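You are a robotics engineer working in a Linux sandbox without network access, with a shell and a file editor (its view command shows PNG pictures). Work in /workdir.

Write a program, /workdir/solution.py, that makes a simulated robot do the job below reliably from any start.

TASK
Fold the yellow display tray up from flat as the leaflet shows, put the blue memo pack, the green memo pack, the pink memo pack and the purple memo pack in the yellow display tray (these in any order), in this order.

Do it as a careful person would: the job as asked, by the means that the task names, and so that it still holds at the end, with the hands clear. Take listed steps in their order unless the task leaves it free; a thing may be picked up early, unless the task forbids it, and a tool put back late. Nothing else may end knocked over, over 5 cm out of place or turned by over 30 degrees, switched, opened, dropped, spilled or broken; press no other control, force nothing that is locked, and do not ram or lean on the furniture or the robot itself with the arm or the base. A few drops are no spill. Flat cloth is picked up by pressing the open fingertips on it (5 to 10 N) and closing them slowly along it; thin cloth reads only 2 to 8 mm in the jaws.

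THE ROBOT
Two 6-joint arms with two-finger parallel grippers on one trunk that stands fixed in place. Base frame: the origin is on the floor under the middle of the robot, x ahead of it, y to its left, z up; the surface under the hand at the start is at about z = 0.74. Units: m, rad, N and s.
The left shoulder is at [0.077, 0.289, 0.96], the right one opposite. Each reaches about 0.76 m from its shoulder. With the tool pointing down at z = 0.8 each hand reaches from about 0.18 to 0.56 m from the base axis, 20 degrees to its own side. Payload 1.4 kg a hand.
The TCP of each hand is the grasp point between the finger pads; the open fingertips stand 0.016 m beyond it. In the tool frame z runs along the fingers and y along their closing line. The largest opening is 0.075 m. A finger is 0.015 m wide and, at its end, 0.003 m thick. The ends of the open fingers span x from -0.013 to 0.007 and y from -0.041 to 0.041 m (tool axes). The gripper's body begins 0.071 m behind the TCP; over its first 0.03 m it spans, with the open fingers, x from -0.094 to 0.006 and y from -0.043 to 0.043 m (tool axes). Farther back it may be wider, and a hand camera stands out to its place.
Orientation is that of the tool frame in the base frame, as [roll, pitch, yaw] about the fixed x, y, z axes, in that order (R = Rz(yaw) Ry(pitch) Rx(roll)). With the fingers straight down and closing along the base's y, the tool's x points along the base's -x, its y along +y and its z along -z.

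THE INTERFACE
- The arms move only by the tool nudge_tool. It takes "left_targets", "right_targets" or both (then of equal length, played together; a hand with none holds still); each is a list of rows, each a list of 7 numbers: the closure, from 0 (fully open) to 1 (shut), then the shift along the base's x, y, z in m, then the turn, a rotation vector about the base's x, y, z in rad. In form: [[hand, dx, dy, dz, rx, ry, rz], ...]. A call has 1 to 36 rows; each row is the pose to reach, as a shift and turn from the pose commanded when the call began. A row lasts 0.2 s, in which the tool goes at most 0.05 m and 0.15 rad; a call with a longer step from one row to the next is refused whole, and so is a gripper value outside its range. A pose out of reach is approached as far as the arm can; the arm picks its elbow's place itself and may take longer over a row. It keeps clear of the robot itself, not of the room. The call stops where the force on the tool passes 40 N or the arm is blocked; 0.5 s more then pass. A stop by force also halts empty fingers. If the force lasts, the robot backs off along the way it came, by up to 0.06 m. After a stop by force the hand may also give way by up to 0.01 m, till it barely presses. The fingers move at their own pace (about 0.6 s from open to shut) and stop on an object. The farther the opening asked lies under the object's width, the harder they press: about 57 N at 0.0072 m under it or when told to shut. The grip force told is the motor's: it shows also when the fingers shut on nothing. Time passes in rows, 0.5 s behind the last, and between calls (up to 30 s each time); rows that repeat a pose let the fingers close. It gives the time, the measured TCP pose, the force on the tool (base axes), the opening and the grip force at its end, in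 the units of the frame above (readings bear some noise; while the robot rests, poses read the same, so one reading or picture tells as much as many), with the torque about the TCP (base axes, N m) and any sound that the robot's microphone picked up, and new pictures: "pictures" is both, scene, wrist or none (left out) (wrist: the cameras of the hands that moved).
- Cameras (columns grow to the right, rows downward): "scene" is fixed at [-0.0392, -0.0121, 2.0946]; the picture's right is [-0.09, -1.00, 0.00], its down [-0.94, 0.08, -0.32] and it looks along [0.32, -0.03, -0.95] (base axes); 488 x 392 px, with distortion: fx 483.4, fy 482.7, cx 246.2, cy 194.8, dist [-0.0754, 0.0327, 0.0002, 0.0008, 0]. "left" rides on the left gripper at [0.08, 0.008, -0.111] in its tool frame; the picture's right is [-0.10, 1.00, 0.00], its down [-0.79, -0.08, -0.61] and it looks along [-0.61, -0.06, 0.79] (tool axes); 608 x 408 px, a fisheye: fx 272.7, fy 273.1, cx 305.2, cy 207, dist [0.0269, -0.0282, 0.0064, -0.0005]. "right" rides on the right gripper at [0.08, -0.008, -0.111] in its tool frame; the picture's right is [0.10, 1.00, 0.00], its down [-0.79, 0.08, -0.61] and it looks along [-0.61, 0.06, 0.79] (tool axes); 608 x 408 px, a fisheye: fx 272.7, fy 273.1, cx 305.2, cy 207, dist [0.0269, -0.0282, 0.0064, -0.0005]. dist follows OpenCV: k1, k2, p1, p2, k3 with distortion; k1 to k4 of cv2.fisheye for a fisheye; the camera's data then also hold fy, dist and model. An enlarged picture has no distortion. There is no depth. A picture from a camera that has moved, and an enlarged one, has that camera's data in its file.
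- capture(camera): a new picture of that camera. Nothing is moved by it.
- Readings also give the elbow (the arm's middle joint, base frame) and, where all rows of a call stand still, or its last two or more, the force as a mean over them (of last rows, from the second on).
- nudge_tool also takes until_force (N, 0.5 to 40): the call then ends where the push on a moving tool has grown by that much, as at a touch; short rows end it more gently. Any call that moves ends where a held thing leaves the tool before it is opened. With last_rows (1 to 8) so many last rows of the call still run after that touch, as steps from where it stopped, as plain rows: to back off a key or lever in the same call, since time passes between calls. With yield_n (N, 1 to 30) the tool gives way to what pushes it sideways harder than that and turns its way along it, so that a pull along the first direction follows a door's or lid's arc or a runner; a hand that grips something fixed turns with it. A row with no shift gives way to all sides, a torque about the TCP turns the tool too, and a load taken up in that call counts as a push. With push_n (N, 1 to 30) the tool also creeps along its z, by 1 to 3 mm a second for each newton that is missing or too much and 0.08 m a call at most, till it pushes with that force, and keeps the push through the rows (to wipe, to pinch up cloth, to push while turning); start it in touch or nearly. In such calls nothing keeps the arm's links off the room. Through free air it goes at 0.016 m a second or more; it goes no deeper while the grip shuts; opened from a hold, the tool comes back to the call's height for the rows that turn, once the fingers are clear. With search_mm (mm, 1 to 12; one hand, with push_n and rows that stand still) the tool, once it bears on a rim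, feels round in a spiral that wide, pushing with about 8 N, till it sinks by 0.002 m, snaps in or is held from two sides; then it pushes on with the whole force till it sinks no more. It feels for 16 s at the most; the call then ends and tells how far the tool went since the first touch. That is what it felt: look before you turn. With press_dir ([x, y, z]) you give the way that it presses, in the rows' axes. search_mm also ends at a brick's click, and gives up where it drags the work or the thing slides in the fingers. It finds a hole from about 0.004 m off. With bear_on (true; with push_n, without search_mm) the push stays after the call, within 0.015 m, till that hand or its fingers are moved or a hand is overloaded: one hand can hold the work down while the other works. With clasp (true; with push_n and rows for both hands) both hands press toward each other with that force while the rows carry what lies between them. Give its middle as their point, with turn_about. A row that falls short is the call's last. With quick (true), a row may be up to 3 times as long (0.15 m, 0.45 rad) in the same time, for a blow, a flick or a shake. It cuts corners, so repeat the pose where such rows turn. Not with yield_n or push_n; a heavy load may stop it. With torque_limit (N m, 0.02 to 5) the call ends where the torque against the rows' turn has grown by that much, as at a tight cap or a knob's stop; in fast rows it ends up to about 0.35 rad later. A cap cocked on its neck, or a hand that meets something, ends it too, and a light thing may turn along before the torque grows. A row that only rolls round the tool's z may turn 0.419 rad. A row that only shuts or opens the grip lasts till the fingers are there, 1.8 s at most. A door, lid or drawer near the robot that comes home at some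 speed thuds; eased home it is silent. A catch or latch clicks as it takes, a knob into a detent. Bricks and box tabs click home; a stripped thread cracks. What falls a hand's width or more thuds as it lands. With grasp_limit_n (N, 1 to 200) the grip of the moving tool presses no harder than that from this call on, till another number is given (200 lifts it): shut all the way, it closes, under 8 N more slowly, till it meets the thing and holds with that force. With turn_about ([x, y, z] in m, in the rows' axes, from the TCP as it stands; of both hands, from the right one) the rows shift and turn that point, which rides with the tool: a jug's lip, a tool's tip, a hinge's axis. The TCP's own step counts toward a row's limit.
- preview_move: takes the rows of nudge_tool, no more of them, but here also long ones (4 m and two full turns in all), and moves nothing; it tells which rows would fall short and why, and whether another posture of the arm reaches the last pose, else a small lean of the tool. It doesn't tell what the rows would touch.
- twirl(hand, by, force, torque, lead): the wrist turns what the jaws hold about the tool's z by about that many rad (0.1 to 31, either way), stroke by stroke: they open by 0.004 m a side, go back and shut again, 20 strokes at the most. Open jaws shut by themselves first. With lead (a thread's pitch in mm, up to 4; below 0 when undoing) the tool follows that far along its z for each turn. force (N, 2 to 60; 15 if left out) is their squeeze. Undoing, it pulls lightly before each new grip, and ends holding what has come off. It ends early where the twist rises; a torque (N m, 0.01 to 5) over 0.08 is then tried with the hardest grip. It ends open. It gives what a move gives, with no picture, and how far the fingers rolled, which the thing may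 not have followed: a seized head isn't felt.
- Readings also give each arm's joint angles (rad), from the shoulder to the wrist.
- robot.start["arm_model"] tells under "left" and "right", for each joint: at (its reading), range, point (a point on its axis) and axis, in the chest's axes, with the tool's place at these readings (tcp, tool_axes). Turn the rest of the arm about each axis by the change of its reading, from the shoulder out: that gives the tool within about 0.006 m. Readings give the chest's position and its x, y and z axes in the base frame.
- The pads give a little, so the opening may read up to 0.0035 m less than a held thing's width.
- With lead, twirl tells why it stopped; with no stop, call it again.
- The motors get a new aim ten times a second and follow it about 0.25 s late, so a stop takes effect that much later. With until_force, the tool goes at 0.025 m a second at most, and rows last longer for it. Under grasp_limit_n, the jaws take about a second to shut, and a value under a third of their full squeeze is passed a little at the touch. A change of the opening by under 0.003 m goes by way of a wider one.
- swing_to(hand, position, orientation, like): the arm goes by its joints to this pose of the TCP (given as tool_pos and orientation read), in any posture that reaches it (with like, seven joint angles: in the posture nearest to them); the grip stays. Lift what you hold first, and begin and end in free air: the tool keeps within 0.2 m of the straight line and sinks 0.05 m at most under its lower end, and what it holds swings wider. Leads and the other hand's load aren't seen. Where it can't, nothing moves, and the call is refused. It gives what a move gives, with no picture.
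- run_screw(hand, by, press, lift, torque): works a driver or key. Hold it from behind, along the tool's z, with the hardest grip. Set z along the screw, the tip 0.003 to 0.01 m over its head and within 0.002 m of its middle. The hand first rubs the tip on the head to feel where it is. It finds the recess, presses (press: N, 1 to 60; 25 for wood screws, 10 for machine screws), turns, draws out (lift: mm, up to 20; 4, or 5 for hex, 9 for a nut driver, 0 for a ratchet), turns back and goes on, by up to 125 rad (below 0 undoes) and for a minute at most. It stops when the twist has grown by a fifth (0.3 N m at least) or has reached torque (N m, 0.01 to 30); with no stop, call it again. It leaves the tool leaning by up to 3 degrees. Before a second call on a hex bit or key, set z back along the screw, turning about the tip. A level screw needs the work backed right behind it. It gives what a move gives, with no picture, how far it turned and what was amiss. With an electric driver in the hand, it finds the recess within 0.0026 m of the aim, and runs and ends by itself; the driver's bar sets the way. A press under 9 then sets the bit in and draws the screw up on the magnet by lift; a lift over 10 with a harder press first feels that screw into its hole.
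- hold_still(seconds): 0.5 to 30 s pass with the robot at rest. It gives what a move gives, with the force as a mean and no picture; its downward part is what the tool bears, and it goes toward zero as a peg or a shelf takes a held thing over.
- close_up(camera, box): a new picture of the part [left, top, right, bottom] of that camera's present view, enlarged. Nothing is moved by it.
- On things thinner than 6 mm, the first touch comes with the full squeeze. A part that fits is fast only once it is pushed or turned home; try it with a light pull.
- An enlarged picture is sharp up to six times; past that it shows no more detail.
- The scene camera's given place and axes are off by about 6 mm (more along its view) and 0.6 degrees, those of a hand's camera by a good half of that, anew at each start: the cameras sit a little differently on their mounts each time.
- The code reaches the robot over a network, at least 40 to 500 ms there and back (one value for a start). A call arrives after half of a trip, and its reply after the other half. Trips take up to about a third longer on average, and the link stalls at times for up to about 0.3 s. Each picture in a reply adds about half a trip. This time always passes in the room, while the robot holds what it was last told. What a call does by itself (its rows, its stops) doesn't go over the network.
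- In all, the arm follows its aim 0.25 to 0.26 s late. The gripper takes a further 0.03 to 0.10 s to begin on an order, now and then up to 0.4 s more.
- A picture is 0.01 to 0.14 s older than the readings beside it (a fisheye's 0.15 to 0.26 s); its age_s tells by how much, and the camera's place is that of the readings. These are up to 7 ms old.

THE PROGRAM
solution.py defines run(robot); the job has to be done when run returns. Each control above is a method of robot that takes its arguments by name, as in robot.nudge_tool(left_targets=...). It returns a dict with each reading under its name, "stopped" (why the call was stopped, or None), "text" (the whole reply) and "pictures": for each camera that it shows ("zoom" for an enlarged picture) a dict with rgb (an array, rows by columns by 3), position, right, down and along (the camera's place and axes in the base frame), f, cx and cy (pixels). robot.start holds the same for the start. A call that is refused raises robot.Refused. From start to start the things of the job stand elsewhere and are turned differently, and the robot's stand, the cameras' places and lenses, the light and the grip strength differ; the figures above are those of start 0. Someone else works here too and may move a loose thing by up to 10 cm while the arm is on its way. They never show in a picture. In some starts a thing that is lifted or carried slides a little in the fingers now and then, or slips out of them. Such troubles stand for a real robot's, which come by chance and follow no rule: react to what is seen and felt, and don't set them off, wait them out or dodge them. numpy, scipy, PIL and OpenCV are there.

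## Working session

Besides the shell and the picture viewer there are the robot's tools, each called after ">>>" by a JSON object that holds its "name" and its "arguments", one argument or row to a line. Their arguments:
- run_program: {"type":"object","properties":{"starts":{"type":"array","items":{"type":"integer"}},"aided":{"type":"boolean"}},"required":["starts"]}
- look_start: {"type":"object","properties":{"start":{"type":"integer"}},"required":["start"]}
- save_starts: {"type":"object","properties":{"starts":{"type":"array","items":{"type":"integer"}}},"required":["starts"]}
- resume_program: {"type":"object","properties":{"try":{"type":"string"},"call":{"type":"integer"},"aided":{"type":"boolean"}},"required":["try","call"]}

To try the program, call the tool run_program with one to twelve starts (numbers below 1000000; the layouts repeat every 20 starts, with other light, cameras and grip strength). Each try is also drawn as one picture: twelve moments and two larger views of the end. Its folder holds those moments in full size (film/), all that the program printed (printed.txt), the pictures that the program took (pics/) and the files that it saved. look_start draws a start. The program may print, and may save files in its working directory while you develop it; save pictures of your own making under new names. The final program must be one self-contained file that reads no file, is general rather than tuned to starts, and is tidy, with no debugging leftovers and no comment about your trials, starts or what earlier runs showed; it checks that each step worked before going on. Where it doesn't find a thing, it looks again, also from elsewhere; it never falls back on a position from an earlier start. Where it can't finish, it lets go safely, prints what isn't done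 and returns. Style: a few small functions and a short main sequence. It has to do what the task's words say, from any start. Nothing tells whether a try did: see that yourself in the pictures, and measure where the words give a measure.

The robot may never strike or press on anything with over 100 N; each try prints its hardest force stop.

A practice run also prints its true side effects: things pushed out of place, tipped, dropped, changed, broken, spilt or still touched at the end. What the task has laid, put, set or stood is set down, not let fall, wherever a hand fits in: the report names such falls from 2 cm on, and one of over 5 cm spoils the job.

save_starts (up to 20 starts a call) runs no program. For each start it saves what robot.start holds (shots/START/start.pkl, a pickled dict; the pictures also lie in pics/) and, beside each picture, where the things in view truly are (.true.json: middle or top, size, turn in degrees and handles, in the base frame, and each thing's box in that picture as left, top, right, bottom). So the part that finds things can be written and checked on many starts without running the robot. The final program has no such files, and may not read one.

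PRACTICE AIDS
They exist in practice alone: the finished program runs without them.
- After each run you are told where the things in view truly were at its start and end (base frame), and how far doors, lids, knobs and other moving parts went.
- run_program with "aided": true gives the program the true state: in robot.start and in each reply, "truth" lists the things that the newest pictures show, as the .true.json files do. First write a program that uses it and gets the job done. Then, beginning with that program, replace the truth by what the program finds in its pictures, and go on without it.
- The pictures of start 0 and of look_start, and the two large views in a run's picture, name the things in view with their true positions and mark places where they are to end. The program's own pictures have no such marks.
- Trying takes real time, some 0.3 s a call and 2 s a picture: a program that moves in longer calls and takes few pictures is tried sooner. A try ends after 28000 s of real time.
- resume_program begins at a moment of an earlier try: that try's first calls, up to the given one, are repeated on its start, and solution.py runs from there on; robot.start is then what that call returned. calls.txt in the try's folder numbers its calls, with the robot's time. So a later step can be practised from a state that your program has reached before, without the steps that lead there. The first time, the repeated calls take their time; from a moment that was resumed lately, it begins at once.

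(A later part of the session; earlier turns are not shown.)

```bash
cd /workdir && cat src/5_fold.py
```

```text
# ---------------------------------------------------------------- folding

def look(arm, tray):
    """Makes sure that the tray is where it was, and finds the hand's true place over it."""
    view = View(arm)
    tray.fit([view])
    pixels, normals = silhouette(view, panel_frames(tray.place, tray.angles.values()))[2:]
    wrong = is_table(*view.colours(pixels - 8 * normals)) | is_card(*view.colours(pixels + 8 * normals))
    expect(wrong.mean() < 0.3, 'the tray is not where it was')


def survey(arms, tray, opening=0):
    """Takes each hand up over its half of the tray and finds how the tray lies and is folded."""
    move({arm: [rise(arm), arm.at(BASE, (330, -170, 170), 60, (-5, -5), opening)] for arm in arms})
    views = [View(arm) for arm in arms]
    for view in views if opening else []:
        find_mount(view)
    tray.find(views)


def rise(arm, height=130):
    """The key straight above the hand."""
    frame = arm.key.frame
    return Key(pose(UP * max(0, TABLE + height / 1000 - frame[2, 3])) @ frame, arm.key.opening, np.zeros(3))


def let_go(arms):
    """Eases off, opens the fingers and lifts both hands clear."""
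    for arm in arms:
        arm.key = Key(arm.frame(), arm.key.opening, np.zeros(3))
    move({arm: [arm.key] * 2 + [arm.key._replace(opening=min(arm.width + 20, WIDEST))] * 3 for arm in arms})
    move({arm: [rise(arm, 100)] for arm in arms}, 12)


def slide_blank(arms, tray):
    """Presses on the blank with both hands and slides it to its home."""
    def key(arm, place, height, press=0):
        return arm.at(on_table(*place), (-20, -100, height), 60, (-10, -15), 0, (0, 0, -press))

    def dragging(arm):
        keys = [key(arm, at, 3, 6) for at in np.linspace(tray.place, tray.home, 5)]
        pull = 2.5 * unit((keys[-1].frame - keys[0].frame)[:3, 3])
        return [key(arm, tray.place, 3), keys[0]] + [k._replace(force=k.force + pull) for k in keys]

    move({arm: [key(arm, tray.place, 40)] for arm in arms})
    for arm in arms:
        look(arm, tray)
    move({arm: dragging(arm) + [key(arm, tray.home, 3)] for arm in arms}, 8)
    tray.place = tray.home


def hold_floor(arm, tray):
    """Presses the tray's floor on the table."""
    def key(height, press=0):
        return arm.at(tray.frame(), (0, -45, height), 0, (0, -33), 0, (0, 0, -press))

    move({arm: [key(110), key(40)]})
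    look(arm, tray)
    move({arm: [key(3), key(3, 20)]}, 10)
    arm.key = arm.hold = arm.key._replace(frame=arm.frame())


def work(arm, keys, step, squeeze=None):
    """Moves a hand while the other one, which holds the tray down, pushes against it."""
    hold = arm.other.hold
    braces = [hold._replace(force=hold.force - key.force.clip(-9, 9) * [0.8, 0.8, key.force[2] > 0]) for key in keys]
    move({arm: keys, arm.other: braces}, step, squeeze)


def lift_wall(arm, tray, wall):
    """Pinches a flat ear across its width and turns it, and the wall with it, off the table."""
    def key(angle, height=0, opening=58, press=0):
        frame = tray.frame() @ about(PANELS['wall', wall].hinge, PANELS['wall', wall].axis * np.radians(angle))
        middle = np.interp(opening, [37, 45], [122, 125])
        return arm.at(frame, (wall * middle, -185, height), 90, (0, -5), opening, (0, 0, -press))

    top = 50 if wall == FRONT else 60
    move({arm: [key(0, 100), key(0, 35)]})
    look(arm, tray)
    move({arm: [key(0, 12)]}, 10)
    look(arm, tray)
    move({arm: [key(0, 1), key(0, press=4)]}, 5)
    move({arm: [key(0, 0, opening, 4) for opening in np.arange(54.5, 30, -3.5)]}, 5, 30)
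    expect(33 < grip(arm, 0, 30) < 41, 'the ear is not between the fingers')
    move({arm: [key(angle, opening=0) for angle in np.linspace(0, top, 10)]}, 8)
    expect(arm.width > 30, 'the ear slipped')
    grip(arm, 50)
    move({arm: [key(top - 5, 15, 50), key(20, 50, 50)]}, 12)
    tray.angles['wall', wall] = 0.55 * (top - 12)


def crank(arm, key, angle, stop, push, most):
    """Takes the hand along an arc, key(angle, push), a little at a time, pushing harder where it lags."""
    angles = np.arange(angle - 10, stop + 10)
    arc = np.array([key(a, 0).frame[:3, 3] for a in angles])
    for _ in range(20):
        before, aim = angle, min(angle + 14, stop + 6)
        work(arm, [key(aim, push)], 8)
        angle = angles[np.linalg.norm(arc - arm.frame()[:3, 3], axis=1).argmin()]
        if angle >= stop or push == most and angle < before + 4:
            break
        push = np.clip(push + 0.12 * (aim - angle), 0, most)
    return angle


def bend_wall(arm, tray, wall):
    """Pushes a lifted wall as far over as it goes: one of the two stops at upright, the other springs back to it."""
    def key(u, z, push=(0, 0)):
        force = (wall * push[0], 0, push[1])
        return arm.at(tray.frame(), (wall * u, -40, z), 90, (wall * 2, -28), WIDEST, force, -wall)

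    def on_edge(angle, push):
        (cos, sin), preload = cos_sin(angle), np.interp(angle, [25, 55, 90], [min(push, 3), -1, 0])
        overlap = np.interp(angle, [45, 80], [14, 9]) * np.array(cos_sin(max(88, angle)))
        u, z = (WALL_HINGE + 48.5 * cos, 2 + 48.5 * sin) - overlap
        return key(u, z, (-push * sin - preload * cos, push * cos - preload * sin))

    move({arm: [key(156, 75), key(156, 40)]}, 15)
    look(arm, tray)
    start = tray.angles['wall', wall]
    work(arm, [key(154, 7), on_edge(start, 0), on_edge(start, 3)], 7)
    angle = crank(arm, on_edge, start, 132, 6, 10)
    if angle > 125:
        work(arm, [on_edge(150, 18)] * 12 + [on_edge(150, 0), on_edge(125, 0)], 10)
        tray.angles.update({('ear', wall, end): -15 for end in (RIGHT, LEFT)})
    work(arm, [on_edge(95, 0), key(115, 60), key(115, 100)], 10)
    tray.angles['wall', wall] = 85 if angle > 125 else 56


def hold_wall(arm, tray, wall):
    """Grips a wall upright, sets the tray at its home by it and holds it down."""
    def key(u, height, opening, frame=None, press=0):
        frame = tray.frame() if frame is None else frame
        return arm.at(frame, (wall * u, -62, height), 90, (0, -24), opening, (0, 0, -press))

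    def middle():
        return WALL_HINGE + 33 * cos_sin(tray.angles['wall', wall])[0]

    move({arm: [key(middle(), 120, 50), key(middle(), 60, 50)]})
    look(arm, tray)
    move({arm: [key(middle(), 14, 50), key(middle(), 14, 20), key(WALL_HINGE, 17, 0)]}, 6, 200)
    expect(grip(arm, 0) > 0.5, 'the wall is not between the fingers')
    move({arm: [key(WALL_HINGE, 18, 0, on_table(*tray.home)), key(WALL_HINGE, 17, 0, on_table(*tray.home), 10)]}, 8)
    arm.hold = arm.key
    tray.place, tray.angles['wall', wall] = tray.home, 88
    look(arm, tray)


def fold_ear(arm, tray, wall):
    """Sweeps an ear round its upright hinge and far over."""
    def key(angle, height=24, push=0):
        cos, sin = cos_sin(angle)
        place = (wall * (WALL_HINGE - 55 * sin + 7 * cos), -EAR_HINGE - 55 * cos - 7 * sin, height)
        yaw, lean = np.clip(wall * (90 - angle), -55, 90), np.interp(angle, [90, 150], [8, 22 if wall == FRONT else 8])
        return arm.at(tray.frame(), place, yaw, (0, -lean), 0, (-wall * push * cos, push * sin, 0))

    start = tray.angles['ear', wall, arm.side] - 22
    move({arm: [key(start, 100), key(start, 70)]})
    look(arm, tray)
    move({arm: [key(angle) for angle in np.linspace(start, 150, 12)] + [key(152, push=2)] * 5}, 12)
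    move({arm: [key(125), key(110, 100)]}, 15)
    tray.angles['ear', wall, arm.side] = 82


def raise_flap(arm, tray, wall):
    """Gets a finger under an end flap, while the other hand tips the tray by its wall, and bends the flap up."""
    def key(radius, angle=0, height=0, push=0):
        cos, sin = cos_sin(angle)
        place = (wall * 50, -END_HINGE - radius * cos, radius * sin + height)
        return arm.at(tray.frame(), place, 0, (0, angle / 4 - 42), 40, (0, push * sin, push * cos), -1)

    helper = arm.other
    tipped = Key(pose(UP * 0.03) @ helper.hold.frame, 0, np.zeros(3))
    move({arm: [key(118, height=110), key(118, height=35)]})
    look(arm, tray)
    move({arm: [key(118, height=7)], helper: [tipped]}, 8)
    move({arm: [key(90, height=7), key(88, 14)]}, 6)
    work(arm, [key(88, angle, push=1 + angle / 40) for angle in range(20, 101, 10)], 8)
    work(arm, [key(88, angle) for angle in (80, 60, 40)] + [key(125, 35), key(125, 35, 50)], 12)
    tray.angles['outer', arm.side] = 48


def at_end(arm, tray, inward, z, opening, push=(0, 0), lean=0, pad=0):
    """The key for the middle of an end wall, with the fingers closing across it."""
    return arm.at(tray.frame(), (0, inward - END_HINGE, z), 0, (0, -lean), opening, (0, *push), pad)


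def roll_flap(arm, tray):
    """Pushes a raised flap upright and rolls it over the ears with one fingertip, while the other one backs it."""
    def on_face(angle, push=1, back=0, height=0):
        outer = np.interp(angle, [start, start + 105 - bent[0]], [bent[0], 90])
        top = min(angle - max(bent[2], min(angle - outer, 26) / 2), outer + 98)
        out, z = np.array(cos_sin(np.array([outer, top, angle, angle - 90]))) @ [48, 7, 34, 1.5]
        opening, lean = np.interp(angle, [160, 190, 230], [62, 54, 40]), np.interp(angle, [140, 230], [25, 0])
        cos, sin = cos_sin(min(angle, 180))
        return at_end(arm, tray, -out - back, z + 1.5 + height, opening, (3 * push * sin, 4 * push * cos), lean, 1)

    bent = [tray.angles[part, arm.side] for part in FLAP]
    start = sum(bent)
    move({arm: [on_face(start, 0, 25, 50), on_face(start, 0, 25)]}, 15)
    look(arm, tray)
    work(arm, [on_face(angle) for angle in np.linspace(start, 225, 14)], 6)
    work(arm, [at_end(arm, tray, 14, 20, 32, (0, -5)), at_end(arm, tray, 10, 16, 24, (0, -4))], 4)
    expect(arm.width < 27, 'the flap did not roll over')


def lock_flap(arm, tray):
    """Squeezes the rolled flap till its tabs drop in their slots, then presses them home from above."""
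    def key(inward, z, opening, press=0):
        return at_end(arm, tray, inward, z, opening, (0, -press))

    clicks = arm.clicks
    work(arm, [key(12, 10, 29, 5)] * 4 + [key(4, 9, 0, -2)] * 4, 5, 200)
    expect(5 < arm.width < 12, 'the inner wall did not close')
    middle = END_HINGE - 1000 * abs(apply(np.linalg.inv(tray.frame()) @ arm.frame(), mm(0, 0, TIP))[1])
    eased = [key(middle, 8, arm.width + 1.8)] * 8 + [key(middle, 8, arm.width + 5)] * 2
    work(arm, eased + [key(middle, 14, 36), key(middle, 66, 36), key(middle, 66, 0)], 8)
    for shift in (2, 5, -1):
        presses = [key(middle + shift, z, 0, press) for z, press in ((62, 0), (52, 0), (50, 20), (50, 20), (50, 20))]
        move({arm: presses + presses[1::-1]}, 6)
        if arm.clicks > clicks:
            break
    expect(arm.clicks > clicks, 'the tabs did not click')
    tray.angles.update({(part, arm.side): 90 for part in FLAP})
    tray.locked.add(arm.side)
```

```bash
cd /workdir && cat src/6_packs.py src/7_main.py; cat dev.py exp.py build.sh sum.sh show.sh
```

```text
# ---------------------------------------------------------------- the packs

PACK = mm(85, 56, 27)
BAND = 0.015
GRASP, CARRY = 8, 78        # heights of the fingertips
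LOOKOUTS = [((290, -320, 250), 0, -3), ((410, -360, 250), 0, -20), ((460, -280, 240), 0, -35),
            ((350, -170, 220), 60, -5), ((380, -450, 250), -30, -15)]
COVERS = {'blue': lambda red, blue: (blue > 0.25) & (red < 0.38),
          'green': lambda red, blue: (blue < -0.18) & (red < 0.1),
          'pink': lambda red, blue: (blue > 0.12) & (red > 0.68 + 0.8 * blue),
          'purple': lambda red, blue: (blue > 0.22) & (red > 0.47) & (red < 0.5 + 0.8 * blue)}


def tints(view):
    """How much redder and how much bluer than the table each pixel is, as logarithms."""
    rgb = np.moveaxis(cv2.GaussianBlur(view.rgb, (0, 0), 0.8), 2, 0)
    logs = np.log((rgb[::2] + 3) / (rgb[1] + 3))
    return logs - np.median(logs[:, is_table(*rgb)], axis=1)[:, None, None]


def pack_outlines(view, frame, camera):
    """How a pack, its white band and the two ends of its cover appear, and its surroundings."""
    def face(start, end, z=PACK[2], margin=0):
        side = PACK[1] / 2 + margin
        corners = np.array([(start, -side, z), (end, -side, z), (end, side, z), (start, side, z)])
        points = np.linspace(corners, np.roll(corners, -1, 0), 2, endpoint=False, axis=1).reshape(-1, 3)
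        return np.float32(view.pixels(apply(frame, points), camera))

    def box(margin):
        return cv2.convexHull(np.vstack([face(-half - margin, half + margin, z, margin) for z in (0, PACK[2])]))

    half = PACK[0] / 2
    return box(0), face(-BAND, BAND), face(-half, -BAND), face(BAND, half), box(0.012)


def pack_in(view, colour):
    """How surely a view shows the pack of this colour (above 0 if it does), and the pack's frame."""
    red, blue = tints(view)
    cover, camera = np.float32(COVERS[colour](red, blue) & (view.rgb.max(2) > 30)), view.camera()
    ground = np.float32((red < 0.27) & (np.abs(blue) < 0.18) | (red > 0.3) & (blue < -0.45))
    others = sum(test(red, blue) for name, test in COVERS.items() if name != colour)
    solid = np.float32(0.4 + 0.6 * cover - 1.4 * (ground + others))

    def frame(state):
        middle = np.r_[state[:2], TABLE]
        return pose(middle + unit(camera[:3, 3] - middle) * state[3], rot(UP * state[2]))

    def score(state):
        box, band, *ends, _ = pack_outlines(view, frame(state), camera)
        return (total(solid, [box]) + total(cover, ends) - total(cover, [band])) * (1 - (state[3] / 0.12) ** 2)

    def verdict(state):
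        masks = [filled(cover.shape, [outline]) for outline in pack_outlines(view, frame(state), camera)]
        band, *ends = (cv2.mean(cover, mask)[0] for mask in masks[1:4])
        within, around = cv2.mean(ground, masks[0])[0], cv2.mean(ground, masks[4] - masks[0])[0]
        return (max(ends) > 0.4 and band < 0.3 and within < 0.16 and around > 0.55) * (sum(ends) + around), frame(state)

    _, _, sizes, middles = cv2.connectedComponentsWithStats(np.uint8(cover))
    found = [(0, None)]
    for blob in 1 + np.argsort(-sizes[1:, 4])[:3]:
        spot = view.spot(middles[blob], PACK[2])[:2]
        if sizes[blob, 4] > 30 and np.linalg.norm(spot) < 1:
            guesses = [np.r_[spot + 0.028 * np.array(cos_sin(turn)), np.radians(turn), 0] for turn in range(0, 360, 15)]
            found.append(verdict(climb(score, max(guesses, key=score), [0.008, 0.008, 0.2, 0.02])))
    return max(found, key=lambda pair: pair[0])


def find_packs(arms):
    """Looks over the table from several places. Gives the packs' frames by colour, and the views."""
    views, best = [], dict.fromkeys(COVERS, (0, None))
    for place, yaw, lean in LOOKOUTS:
        move({arm: [rise(arm), arm.at(BASE, place, yaw, (lean, 0))] for arm in arms}, 40)
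        views += [View(arm) for arm in arms]
        for colour in COVERS:
            best[colour] = max([best[colour]] + [pack_in(view, colour) for view in views[-2:]], key=lambda p: p[0])
        if len(views) > 2 and all(sure > 2 for sure, _ in best.values()):
            break
    return {colour: frame for colour, (sure, frame) in best.items() if sure}, views


def arm_for(arms, frame):
    return min(arms, key=lambda arm: reach(arm, frame[:3, 3])[0])


def reach(arm, point):
    """Distance and bearing (degrees, inward) of a point from the arm's shoulder."""
    ahead, left = (point - arm.points[0])[:2]
    return np.hypot(ahead, left), np.degrees(np.arctan2(-arm.side * left, ahead))


def handy(arm, point):
    """Whether a hand that points straight down can take a pack here, however it is turned."""
    return point[0] > 0.295 and reach(arm, point)[0] < 0.455


def in_the_way(point, tray, margin=0):
    """Whether a pack here is where the blank will slide or where the hands will work on it."""
    def within(place, size):
        return (np.abs(apply(np.linalg.inv(on_table(*place)), point)[:2]) < mm(*size) + margin).all()

    return within(tray.home, (195, 330)) or any(within(at, (190, 275)) for at in np.linspace(tray.place, tray.home, 4))


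def in_tray(frame, tray):
    return (np.abs(apply(np.linalg.inv(tray.frame()), frame[:3, 3])[:2]) < mm(85, 95)).all()


def free_spot(arm, tray, packs, colour, views):
    """The nearest bare and handy spot of the table to which a pack can slide without pushing anything."""
    start = np.r_[packs[colour][:2, 3], TABLE]
    outline = np.array([(a, b, 0) for a in (-0.5, 0, 0.5) for b in (-0.5, 0, 0.5)]) * PACK
    things = np.vstack([apply(frame, outline) for name, frame in packs.items() if name != colour]
                       + [placed(panel_frames(tray.place, tray.angles.values())[RIM_PANEL], RIM)[::4]])
    ring = np.array([mm(*cos_sin(angle), 0) * radius for angle in range(0, 360, 20) for radius in (35, 70)])

    def cost(spot):
        gaps = np.linalg.norm((np.linspace(start, spot, 12)[:, None] - things)[..., :2], axis=2).min(1)
        bare = np.any([is_table(*view.colours(view.pixels(spot + ring))) for view in views], axis=0)
        bare |= np.linalg.norm(spot + ring - start, axis=1) < 0.055
        crowding = np.maximum(0.06 - gaps, 0).sum() + max(0.085 - gaps[-1], 0)
        return np.linalg.norm(spot - start) + 6 * crowding + 3 * np.mean(~bare)

    grid = [np.array([x, arm.side * y, TABLE]) for x in np.arange(0.33, 0.5, 0.02) for y in np.arange(0.3, 0.56, 0.02)]
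    return min((spot for spot in grid if reach(arm, spot)[0] < 0.425 and not in_the_way(spot, tray, 0.025)), key=cost)


def close_in(arm, packs, colour, key):
    """Brings the hand over a pack by key(frame, height), looking till the pack lies right under it."""
    for height in (110, 60, 60, 60):
        before = packs[colour]
        move({arm: [key(before, height)]})
        sure, frame = pack_in(View(arm), colour)
        expect(sure, f'the {colour} pack is not where it was')
        packs[colour] = frame
        if height < 100 and np.linalg.norm((frame - before)[:2, 3]) < 0.015:
            return frame
    raise Trouble(f'the {colour} pack does not keep still')


def slide_pack(arm, packs, colour, spot):
    """Presses on a pack and slides it to a spot."""
    def key(frame, height, force=(0, 0, 0)):
        distance, bearing = reach(arm, frame[:3, 3])
        lean = np.interp(distance, [0.15, 0.3, 0.45, 0.68], [15, 0, 0, -45]) * np.array(cos_sin(bearing))
        key = arm.at(pose(frame[:3, 3]), (0, 0, height), min(80, bearing + 100), lean, 20)
        return key._replace(force=np.array(force))

    start = close_in(arm, packs, colour, key)
    path = [pose(point) for point in np.linspace(start[:3, 3], spot, 5)]
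    force = 3 * unit(spot - start[:3, 3]) - 6 * UP
    move({arm: [key(start, 27), key(start, 27, -6 * UP)] + [key(frame, 27, force) for frame in path]}, 10)


def pick_pack(arm, packs, colour):
    """Takes a pack across its width and lifts it."""
    def key(frame, height, opening=WIDEST):
        turn, easy = np.degrees(np.arctan2(-arm.side * frame[1, 0], frame[0, 0])), reach(arm, frame[:3, 3])[1] + 15
        yaws.append(yaws[-1] + (turn - yaws[-1] + 90) % 180 - 90 if yaws else easy + (turn - easy + 90) % 180 - 90)
        return arm.at(pose(frame[:3, 3]), (0, 0, height), yaws[-1], (0, 0), opening)

    yaws = []
    move({arm: [rise(arm), beside(arm, WIDEST)]}, 40)
    frame = close_in(arm, packs, colour, key)
    move({arm: [key(frame, 40), key(frame, GRASP)]}, 8)
    expect(strides(arm.frame(), arm.key.frame, 0.011, 1) < 1, 'the fingers did not get round the pack')
    expect(50 < grip(arm, 0, 40) < 62, f'the {colour} pack is not between the fingers')
    move({arm: [key(frame, CARRY, 0)]}, 12)


def beside(arm, opening):
    """The key by way of which a hand goes between the tray and its side of the table."""
    return arm.at(BASE, (370, -260, CARRY + 10), 20, (0, 0), opening)


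def lay_pack(arm, tray, wall):
    """Carries the held pack to a corner of the tray and sets it down there."""
    def key(height, opening=0, press=0):
        return arm.at(tray.frame(), (wall * 41, -50, height), 90, (0, 0), opening, (0, 0, -press))

    move({arm: [beside(arm, 0), key(CARRY)]}, 20)
    expect(arm.width > 45, 'the pack slipped out')
    look(arm, tray)
    move({arm: [key(CARRY), key(GRASP + 12), key(GRASP + THICK, press=5)]}, 8)
    move({arm: [key(GRASP + THICK), key(GRASP + THICK, 66)] + [key(GRASP + THICK, 66)] * 3 + [key(70, 66)]}, 10)


# ---------------------------------------------------------------- the job

def ensure(job, arms, tray, step, *details, tries=5):
    """Repeats a step, with a fresh look at the tray after each go, till it finds nothing left to do."""
    complaint = 'it does not stay so'
    for _ in range(tries):
        try:
            if step(arms, tray, *details):
                return
        except (Trouble, arms[0].robot.Refused) as trouble:
            complaint = trouble
        let_go(arms)
        survey(arms, tray)
    raise Trouble(f'{job}: {complaint}')


def worker(arms, end):
    return next(arm for arm in arms if arm.side == end)


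def slack_wall(tray):
    return min((BACK, FRONT), key=lambda wall: min(tray.angles['wall', wall], 72))


def room_made(arms, tray):
    packs, views = find_packs(arms)
    for colour, frame in sorted(packs.items(), key=lambda item: -abs(item[1][1, 3])):
        arm = arm_for(arms, frame)
        if in_the_way(frame[:3, 3], tray) or not handy(arm, frame[:3, 3]):
            return slide_pack(arm, packs, colour, free_spot(arm, tray, packs, colour, views))
    return True


def blank_at_home(arms, tray):
    return (np.abs(tray.place - tray.home) < [0.012, 0.015, 0.06]).all() or slide_blank(arms, tray)


def walls_up(arms, tray):
    angles = {wall: tray.angles['wall', wall] for wall in (FRONT, BACK)}
    low = [wall for wall, angle in angles.items() if angle < 47 or max(angles.values()) < 73]
    arm = worker(arms, RIGHT)
    if low:
        hold_floor(arm.other, tray)
    for wall in low:
        if angles[wall] < 15:
            lift_wall(arm, tray, wall)
        bend_wall(arm, tray, wall)
    return not low


def ears_in(arms, tray, end):
    out = [wall for wall in (FRONT, BACK) if tray.angles['ear', wall, end] < 60]
    arm = worker(arms, end)
    if out:
        hold_wall(arm.other, tray, slack_wall(tray))
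    for wall in out:
        fold_ear(arm, tray, wall)
    return not out


def end_closed(arms, tray, end):
    if end in tray.locked and tray.angles['outer', end] > 75:
        return True
    arm, wall = worker(arms, end), slack_wall(tray)
    hold_wall(arm.other, tray, wall)
    if tray.angles['outer', end] < 35:
        raise_flap(arm, tray, wall)
    if tray.angles['outer', end] < 75:
        roll_flap(arm, tray)
    else:
        move({arm: [at_end(arm, tray, 8, 70, 29)]})
        look(arm, tray)
    lock_flap(arm, tray)


def packs_in(arms, tray):
    packs, views = find_packs(arms)
    for colour, frame in packs.items():
        arm = arm_for(arms, frame)
        if in_tray(frame, tray):
            continue
        if not handy(arm, frame[:3, 3]):
            return slide_pack(arm, packs, colour, free_spot(arm, tray, packs, colour, views))
        pick_pack(arm, packs, colour)
        corners = {wall: apply(tray.frame(), mm(wall * 41, arm.side * 50, 0)) for wall in (BACK, FRONT)}
        return lay_pack(arm, tray, max(corners, key=lambda wall: min(0.06, *(np.linalg.norm(f[:3, 3] - corners[wall]) for f in packs.values()))))
    expect(len(packs) == len(COVERS), 'a pack is not to be found')
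    return True


def run(robot):
    arms = Arm(robot, LEFT), Arm(robot, RIGHT)
    arms[0].other, arms[1].other = arms[::-1]
    tray = Tray()
    try:
        survey(arms, tray, WIDEST)
        tray.home[0] = np.clip(apply(tray.frame(), RIM)[:, 0].min() + 0.11, 0.35, 0.37)
        ensure('make room', arms, tray, room_made, tries=10)
        ensure('slide the blank within reach', arms, tray, blank_at_home)
        ensure('fold the long walls up', arms, tray, walls_up)
        for end in (RIGHT, LEFT):
            ensure('fold the ears in', arms, tray, ears_in, end)
        for end in (LEFT, RIGHT):
            ensure('close the end walls', arms, tray, end_closed, end)
        ensure('put the packs in the tray', arms, tray, packs_in, tries=12)
    except Trouble as trouble:
        print('Not done:', trouble)
# ---- development only
import pickle, traceback
np.set_printoptions(precision=1,suppress=True,linewidth=220)
LOG=open('log.txt','w'); ST={'ang':{},'packs':{},'views':[]}; ARMS=[]
def say(*a): print(re.sub(r'(?<=\S) +',' ',re.sub(r'\.(?=[ \]])','',' '.join(map(str,a)))).replace('[ ','[').replace(' z0 t0',''),file=LOG,flush=True)
SG0={'front':-1,'back':1,'right':-1,'left':1}
def hname(n):
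    w=n.split(); SG={k:v*ST['flip'] for k,v in SG0.items()}
    if w[-1]=='ear': return ('ear',SG[w[1]],SG[w[0]])
    if len(w)==2: return ('wall',SG[w[0]])
    return ('top' if w[2]=='top' else w[1],SG[w[0]])
def short(k): return {'wall':lambda:'fb'[k[1]>0]+'w','ear':lambda:'rl'[k[2]>0]+'fb'[k[1]>0]+'e'}.get(k[0],lambda:'rl'[k[1]>0]+k[0][0].upper())()
def angs(d): return ' '.join(f'{short(k)}={d[k]:.0f}' for k in HINGES if k in d and abs(d[k])>1.5)
def note(r):
    ST['r']=r
    if 'truth' not in r: return
    num=0;T={t['name'][20:]:t for t in r['truth'] if 'tray' in t['name']}
    for t in r['truth']:
        if 'pack' in t['name']: ST['packs'][t['name'].split()[0]]=t
    if '' in T and 'flip' not in ST: ST['flip']=-1 if T['']['yaw']>0 else 1
    for n,t in T.items():
        if 'now' in t: ST['ang'][hname(n)]=t['now']
    if '' in T:
        c=T[''];ST['c']=c; ST['place']=np.r_[c['centre'][:2],np.radians((c['yaw']+180)%180-90)]
def tstat(): return f"T{(ST['place']*[1e3,1e3,57.3]).round()} z{ST['c']['centre'][2]*1e3-741:.0f} t{ST['c']['tilt']} {angs(ST['ang'])}" if 'c' in ST else ''
def balls(a,q,width):
    T=np.eye(4);P=[];A=[]
    for p,ax,an in zip(a.points,a.axes,q-a.rest): P.append(apply(T,p));A.append(T[:3,:3]@ax);T=T@about(p,ax*an)
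    T=T@a.tool; w=width/2
    B=[(0,s*(w+3),8,7) for s in(1,-1)]+[(-14,s*(w+4),-16,17) for s in(1,-1)]+[(x,s*(w+8),-52,18) for s in(1,-1) for x in(-8,-44,-80)]
    B+=[(x,y,-80,17) for x in(-6,-44,-82) for y in(-32,0,32)]+[(-82,0,-102,18)]+[(-44,0,z,31) for z in(-105,-135,-165,-185)]
    B+=[(x,0,-125,10) for x in(5,30,55)]+[(92,0,-126,27)]
    B=np.array(B,float)/1e3; C=list(apply(T,B[:,:3])); r=list(B[:,3])
    w0=apply(T,mm(-44,0,-168)); out=A[4]*np.sign(A[4]@(P[4]-w0))
    C+=[w0+out*0.066,(P[3]+w0)/2+out*0.04,P[3]+A[3]*0.015,P[3]-A[3]*0.015]; r+=[0.036,0.033,0.036,0.036]
    d=P[3]-P[2]; up=unit(np.cross(d,A[3])); e=P[2]+up*0.058+d*0.057
    for f in np.linspace(0,0.85,6): C.append(e+(P[3]-e)*f); r.append(0.038)
    for f in np.linspace(0,1,6): C.append(P[1]+(P[2]-P[1])*f); r.append(0.042)
    return np.array(C),np.array(r)
def gap(a,b):
    D=np.linalg.norm(a[0][:,None]-b[0][None],axis=2)-a[1][:,None]-b[1][None]
    return round(D.min()*1e3),tuple(map(int,np.unravel_index(D.argmin(),D.shape)))
class Spy:
    def __init__(s,robot):
        s.robot=robot; s.start=dict(robot.start); s.Refused=robot.Refused; s.n=RESUME[0]; note(s.start); s.start['pictures']=dict(s.start.get('pictures',{}))
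        if 'left_tool_pos' not in s.start: s.start={**robot.hold_still(seconds=.5),**s.start}; s.n+=1
        for c in('scene','left','right'):
            if c not in s.start['pictures']: r=robot.capture(camera=c); s.n+=1; note(r); s.start['pictures'].update(r['pictures'])
    def __getattr__(s,name):
        def call(**kw):
            r=getattr(s.robot,name)(**kw); s.n+=1; ST['n']=s.n; note(r)
            extra=[l for l in r['text'].split('\n') if l and not l.startswith(('clock','left_','right_','chest','left joints','right joints','stops so far'))]
            if extra and name not in('capture','close_up'): say('  !!',s.n,name,extra)
            return r
        return call
def keep():
    t=ST.get('tray'); ST.setdefault('states',{})[ST.get('n')]=pickle.dumps(([{k:(tuple(v) if isinstance(v,Key) else v) for k,v in vars(a).items() if k in('offset','mount','hold','key','way','commanded')} for a in ARMS],t and dict(vars(t))))
_init=Arm.__init__
def init(s,*a): _init(s,*a); ARMS.append(s)
Arm.__init__=init
_move=move
def move(plans,*a,**kw):
    paths=fill_in({m:[m.key]+k for m,k in plans.items()},25,.09); q={m:m.joints for m in ARMS}; w={m:m.width for m in ARMS}; worst=body=(999,); lim=(9,)
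    for i in range(len(next(iter(paths.values())))):
        for m,p in paths.items():
            q[m],ok=m.inverse(p[i].frame,q[m]); w[m]=p[i].opening; d=np.minimum(q[m]-m.limits[:,0],m.limits[:,1]-q[m]); lim=min(lim,(float(d.min().round(2)) if ok else -1,m.name,int(d.argmin())+1,i))
            C,r=(b[:-12] for b in balls(m,q[m],w[m])); g=np.linalg.norm(np.maximum(np.abs(C-[-.83,0,.84])-[1,.43,.025],0),axis=1)-r; body=min(body,(round(g.min()*1e3),m.name,int(g.argmin()),i))
        worst=min(worst,gap(*[balls(m,q[m],w[m]) for m in ARMS])+(i,))
    who=[f.name+':'+str(f.lineno) for f in traceback.extract_stack()[:-1] if f.name not in('grip','work')][-1]
    brace=traceback.extract_stack()[-2].name=='work'
    if worst[0]<15: say('  GAP',who,worst)
    if body[0]<-4: say('  GAP BODY',who,body)
    if lim[0]<0.08: say('  LIMIT',who,lim)
    ST['plan']=q
    try: _move(plans,*a,**kw)
    finally:
        keep()
        W=on_table(*ST['tray'].place) if 'tray' in ST else np.eye(4); r=ST['r']
        say(ST.get('n'),who,*[f"{m.name[0].upper()}{(apply(np.linalg.inv(W)@m.frame(),mm(2,0,16))*1e3).round()} e{(change(plans[m][-1].frame,m.frame())[:3]*1e3@W[:3,:3]).round()} F{(np.array(r[m.name+'_contact_force'])@W[:3,:3]).round()} w{m.width:.1f}" for m in list(plans)[:1 if brace else 2]],tstat())
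_vinit=View.__init__
def vinit(s,arm):
    _vinit(s,arm); s.n=ST['n']; t=ST.get('tray')
    ST['views'].append(dict(n=s.n,name=arm.name,reply={k:v for k,v in ST['r'].items() if k!='pictures'},lens={k:v for k,v in s.lens.items() if k!='rgb'},offset=arm.offset.copy(),mount=arm.mount.copy(),tplace=ST.get('place'),tang=dict(ST['ang']),place=t and t.place.copy(),ang=t and dict(t.angles),who=[f.name for f in traceback.extract_stack()[-5:-1]],png=cv2.imencode('.png',np.asarray(s.lens['rgb']))[1]))
View.__init__=vinit
_tinit=Tray.__init__
def tinit(s,*a): _tinit(s,*a); ST['tray']=s
Tray.__init__=tinit
_fit=Tray.fit
def fit(s,views,*a,**kw):
    if 'fake' in ST: return np.zeros(200)
    rel=lambda:apply(np.linalg.inv(s.frame())@views[0].arm.frame(),mm(0,0,16))*1e3
    b=rel(); e=_fit(s,views,*a,**kw); keep()
    say('   fit',[v.n for v in views],views[0].arm.name[0],len(e),(np.abs(e)<1).sum(),'d',rel()-b,(s.place*[1e3,1e3,57.3]).round(),angs(s.angles),'off',np.degrees(views[0].arm.offset))
    return e
Tray.fit=fit
def zoom(robot,P,half=55):
    if 'fake' in ST: return
    p=robot.start['pictures']['scene']; c=(P-p['position'])@np.array([p['right'],p['down'],p['along']]).T; x,y=c[:2]/c[2]*p['f']+[p['cx'],p['cy']]
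    robot.close_up(camera='scene',box=[int(x-half),int(y-half*.8),int(x+half),int(y+half*.8)])
def devrun(f):
    def run(robot):
        try: f(Spy(robot))
        except Exception: say(traceback.format_exc()); print('EXC')
        finally:
            if 'fake' not in ST: pickle.dump(({k:v for k,v in robot.start.items() if k!='pictures'},ST['views']),open('views.pkl','wb')); pickle.dump(ST.get('states'),open('states.pkl','wb'))
    return run
def snap(arm): View(arm)
def setup(robot,mounts=((1.5,-1.9,1.6),(-2,6.4,-2.9))):
    L,R=Arm(robot,LEFT),Arm(robot,RIGHT); L.other,R.other=R,L; tray=Tray(); tray.place=ST['place']; tray.angles.update(ST['ang']); L.mount,R.mount=mm(*mounts)
    if RESUME[1]:
        A,t=pickle.loads(RESUME[1]); vars(tray).update(t)
        for a,d in zip((L,R),A): vars(a).update({k:Key(*v) if isinstance(v,tuple) else v for k,v in d.items()})
    return L,R,tray
_ensure=ensure
def ensure(job,arms,tray,step,*d,**kw):
    def s(*a):
        try: r=step(*a)
        except Exception as e: say('## TROUBLE',step.__name__,repr(e)); raise
        say('##',step.__name__,d,'done' if r else 'went',ST['n']); return r
    _ensure(job,arms,tray,s,*d,**kw)
_pack_in=pack_in
def pk(c,F):
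    t=ST['packs'].get(c); return f"{c[:2]}{(F[:3,3]*1e3-[0,0,740]).round()}{np.degrees(np.arctan2(F[1,0],F[0,0]))%180:.0f}"+(f" T{(np.array(t['centre'])*1e3-[0,0,754]).round()}{(t['yaw']+90)%180:.0f}" if t else '')
def pack_in(v,c):
    q,F=_pack_in(v,c)
    if traceback.extract_stack()[-2].name=='close_in': say('   pack',v.n,round(q,2),q and pk(c,F))
    return q,F
_fp=find_packs
def find_packs(arms):
    p,v=_fp(arms); say('   packs',len(v),*[pk(c,F) for c,F in p.items()]); return p,v
# sh build.sh | final | RUN CALL (embeds the program state of that moment for resume_program)
if [ "$1" = final ]; then cat src/*.py > solution.py; else (cat src/*.py dev.py exp.py; echo 'run=devrun(run)'
if [ -n "$1" ]; then python3 -c "
import pickle,glob
S=pickle.load(open(glob.glob('runs/$1*')[0]+'/states.pkl','rb')); print('RESUME=',($2,S[max(n for n in S if n<=$2)]))"; else echo 'RESUME=(0,None)'; fi) > solution.py; fi
# sum.sh N : stage summary of the last N runs
for D in $(ls -d runs/* | tail -${1:-1}); do echo == $D; grep '^##\|!!\|Error\|GAP\|LIMIT' $D/log.txt | grep -v 'GAP BODY bend\| done ' | sed 's/ nudge_tool//; s/; the commanded pose.*//; s/ (the readings.*//; s/^ *//; s/## //; s/ () went//; s/,) went/)/; s/heard: //' | cut -c1-150 | tr '\n' ';'; echo; done
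D=$(ls -d runs/${2}* | tail -1); awk -v n=${1:-0} '($1+0>=n){p=1} p' $D/log.txt | grep -v '^    \|^  File\|^Traceback'
```

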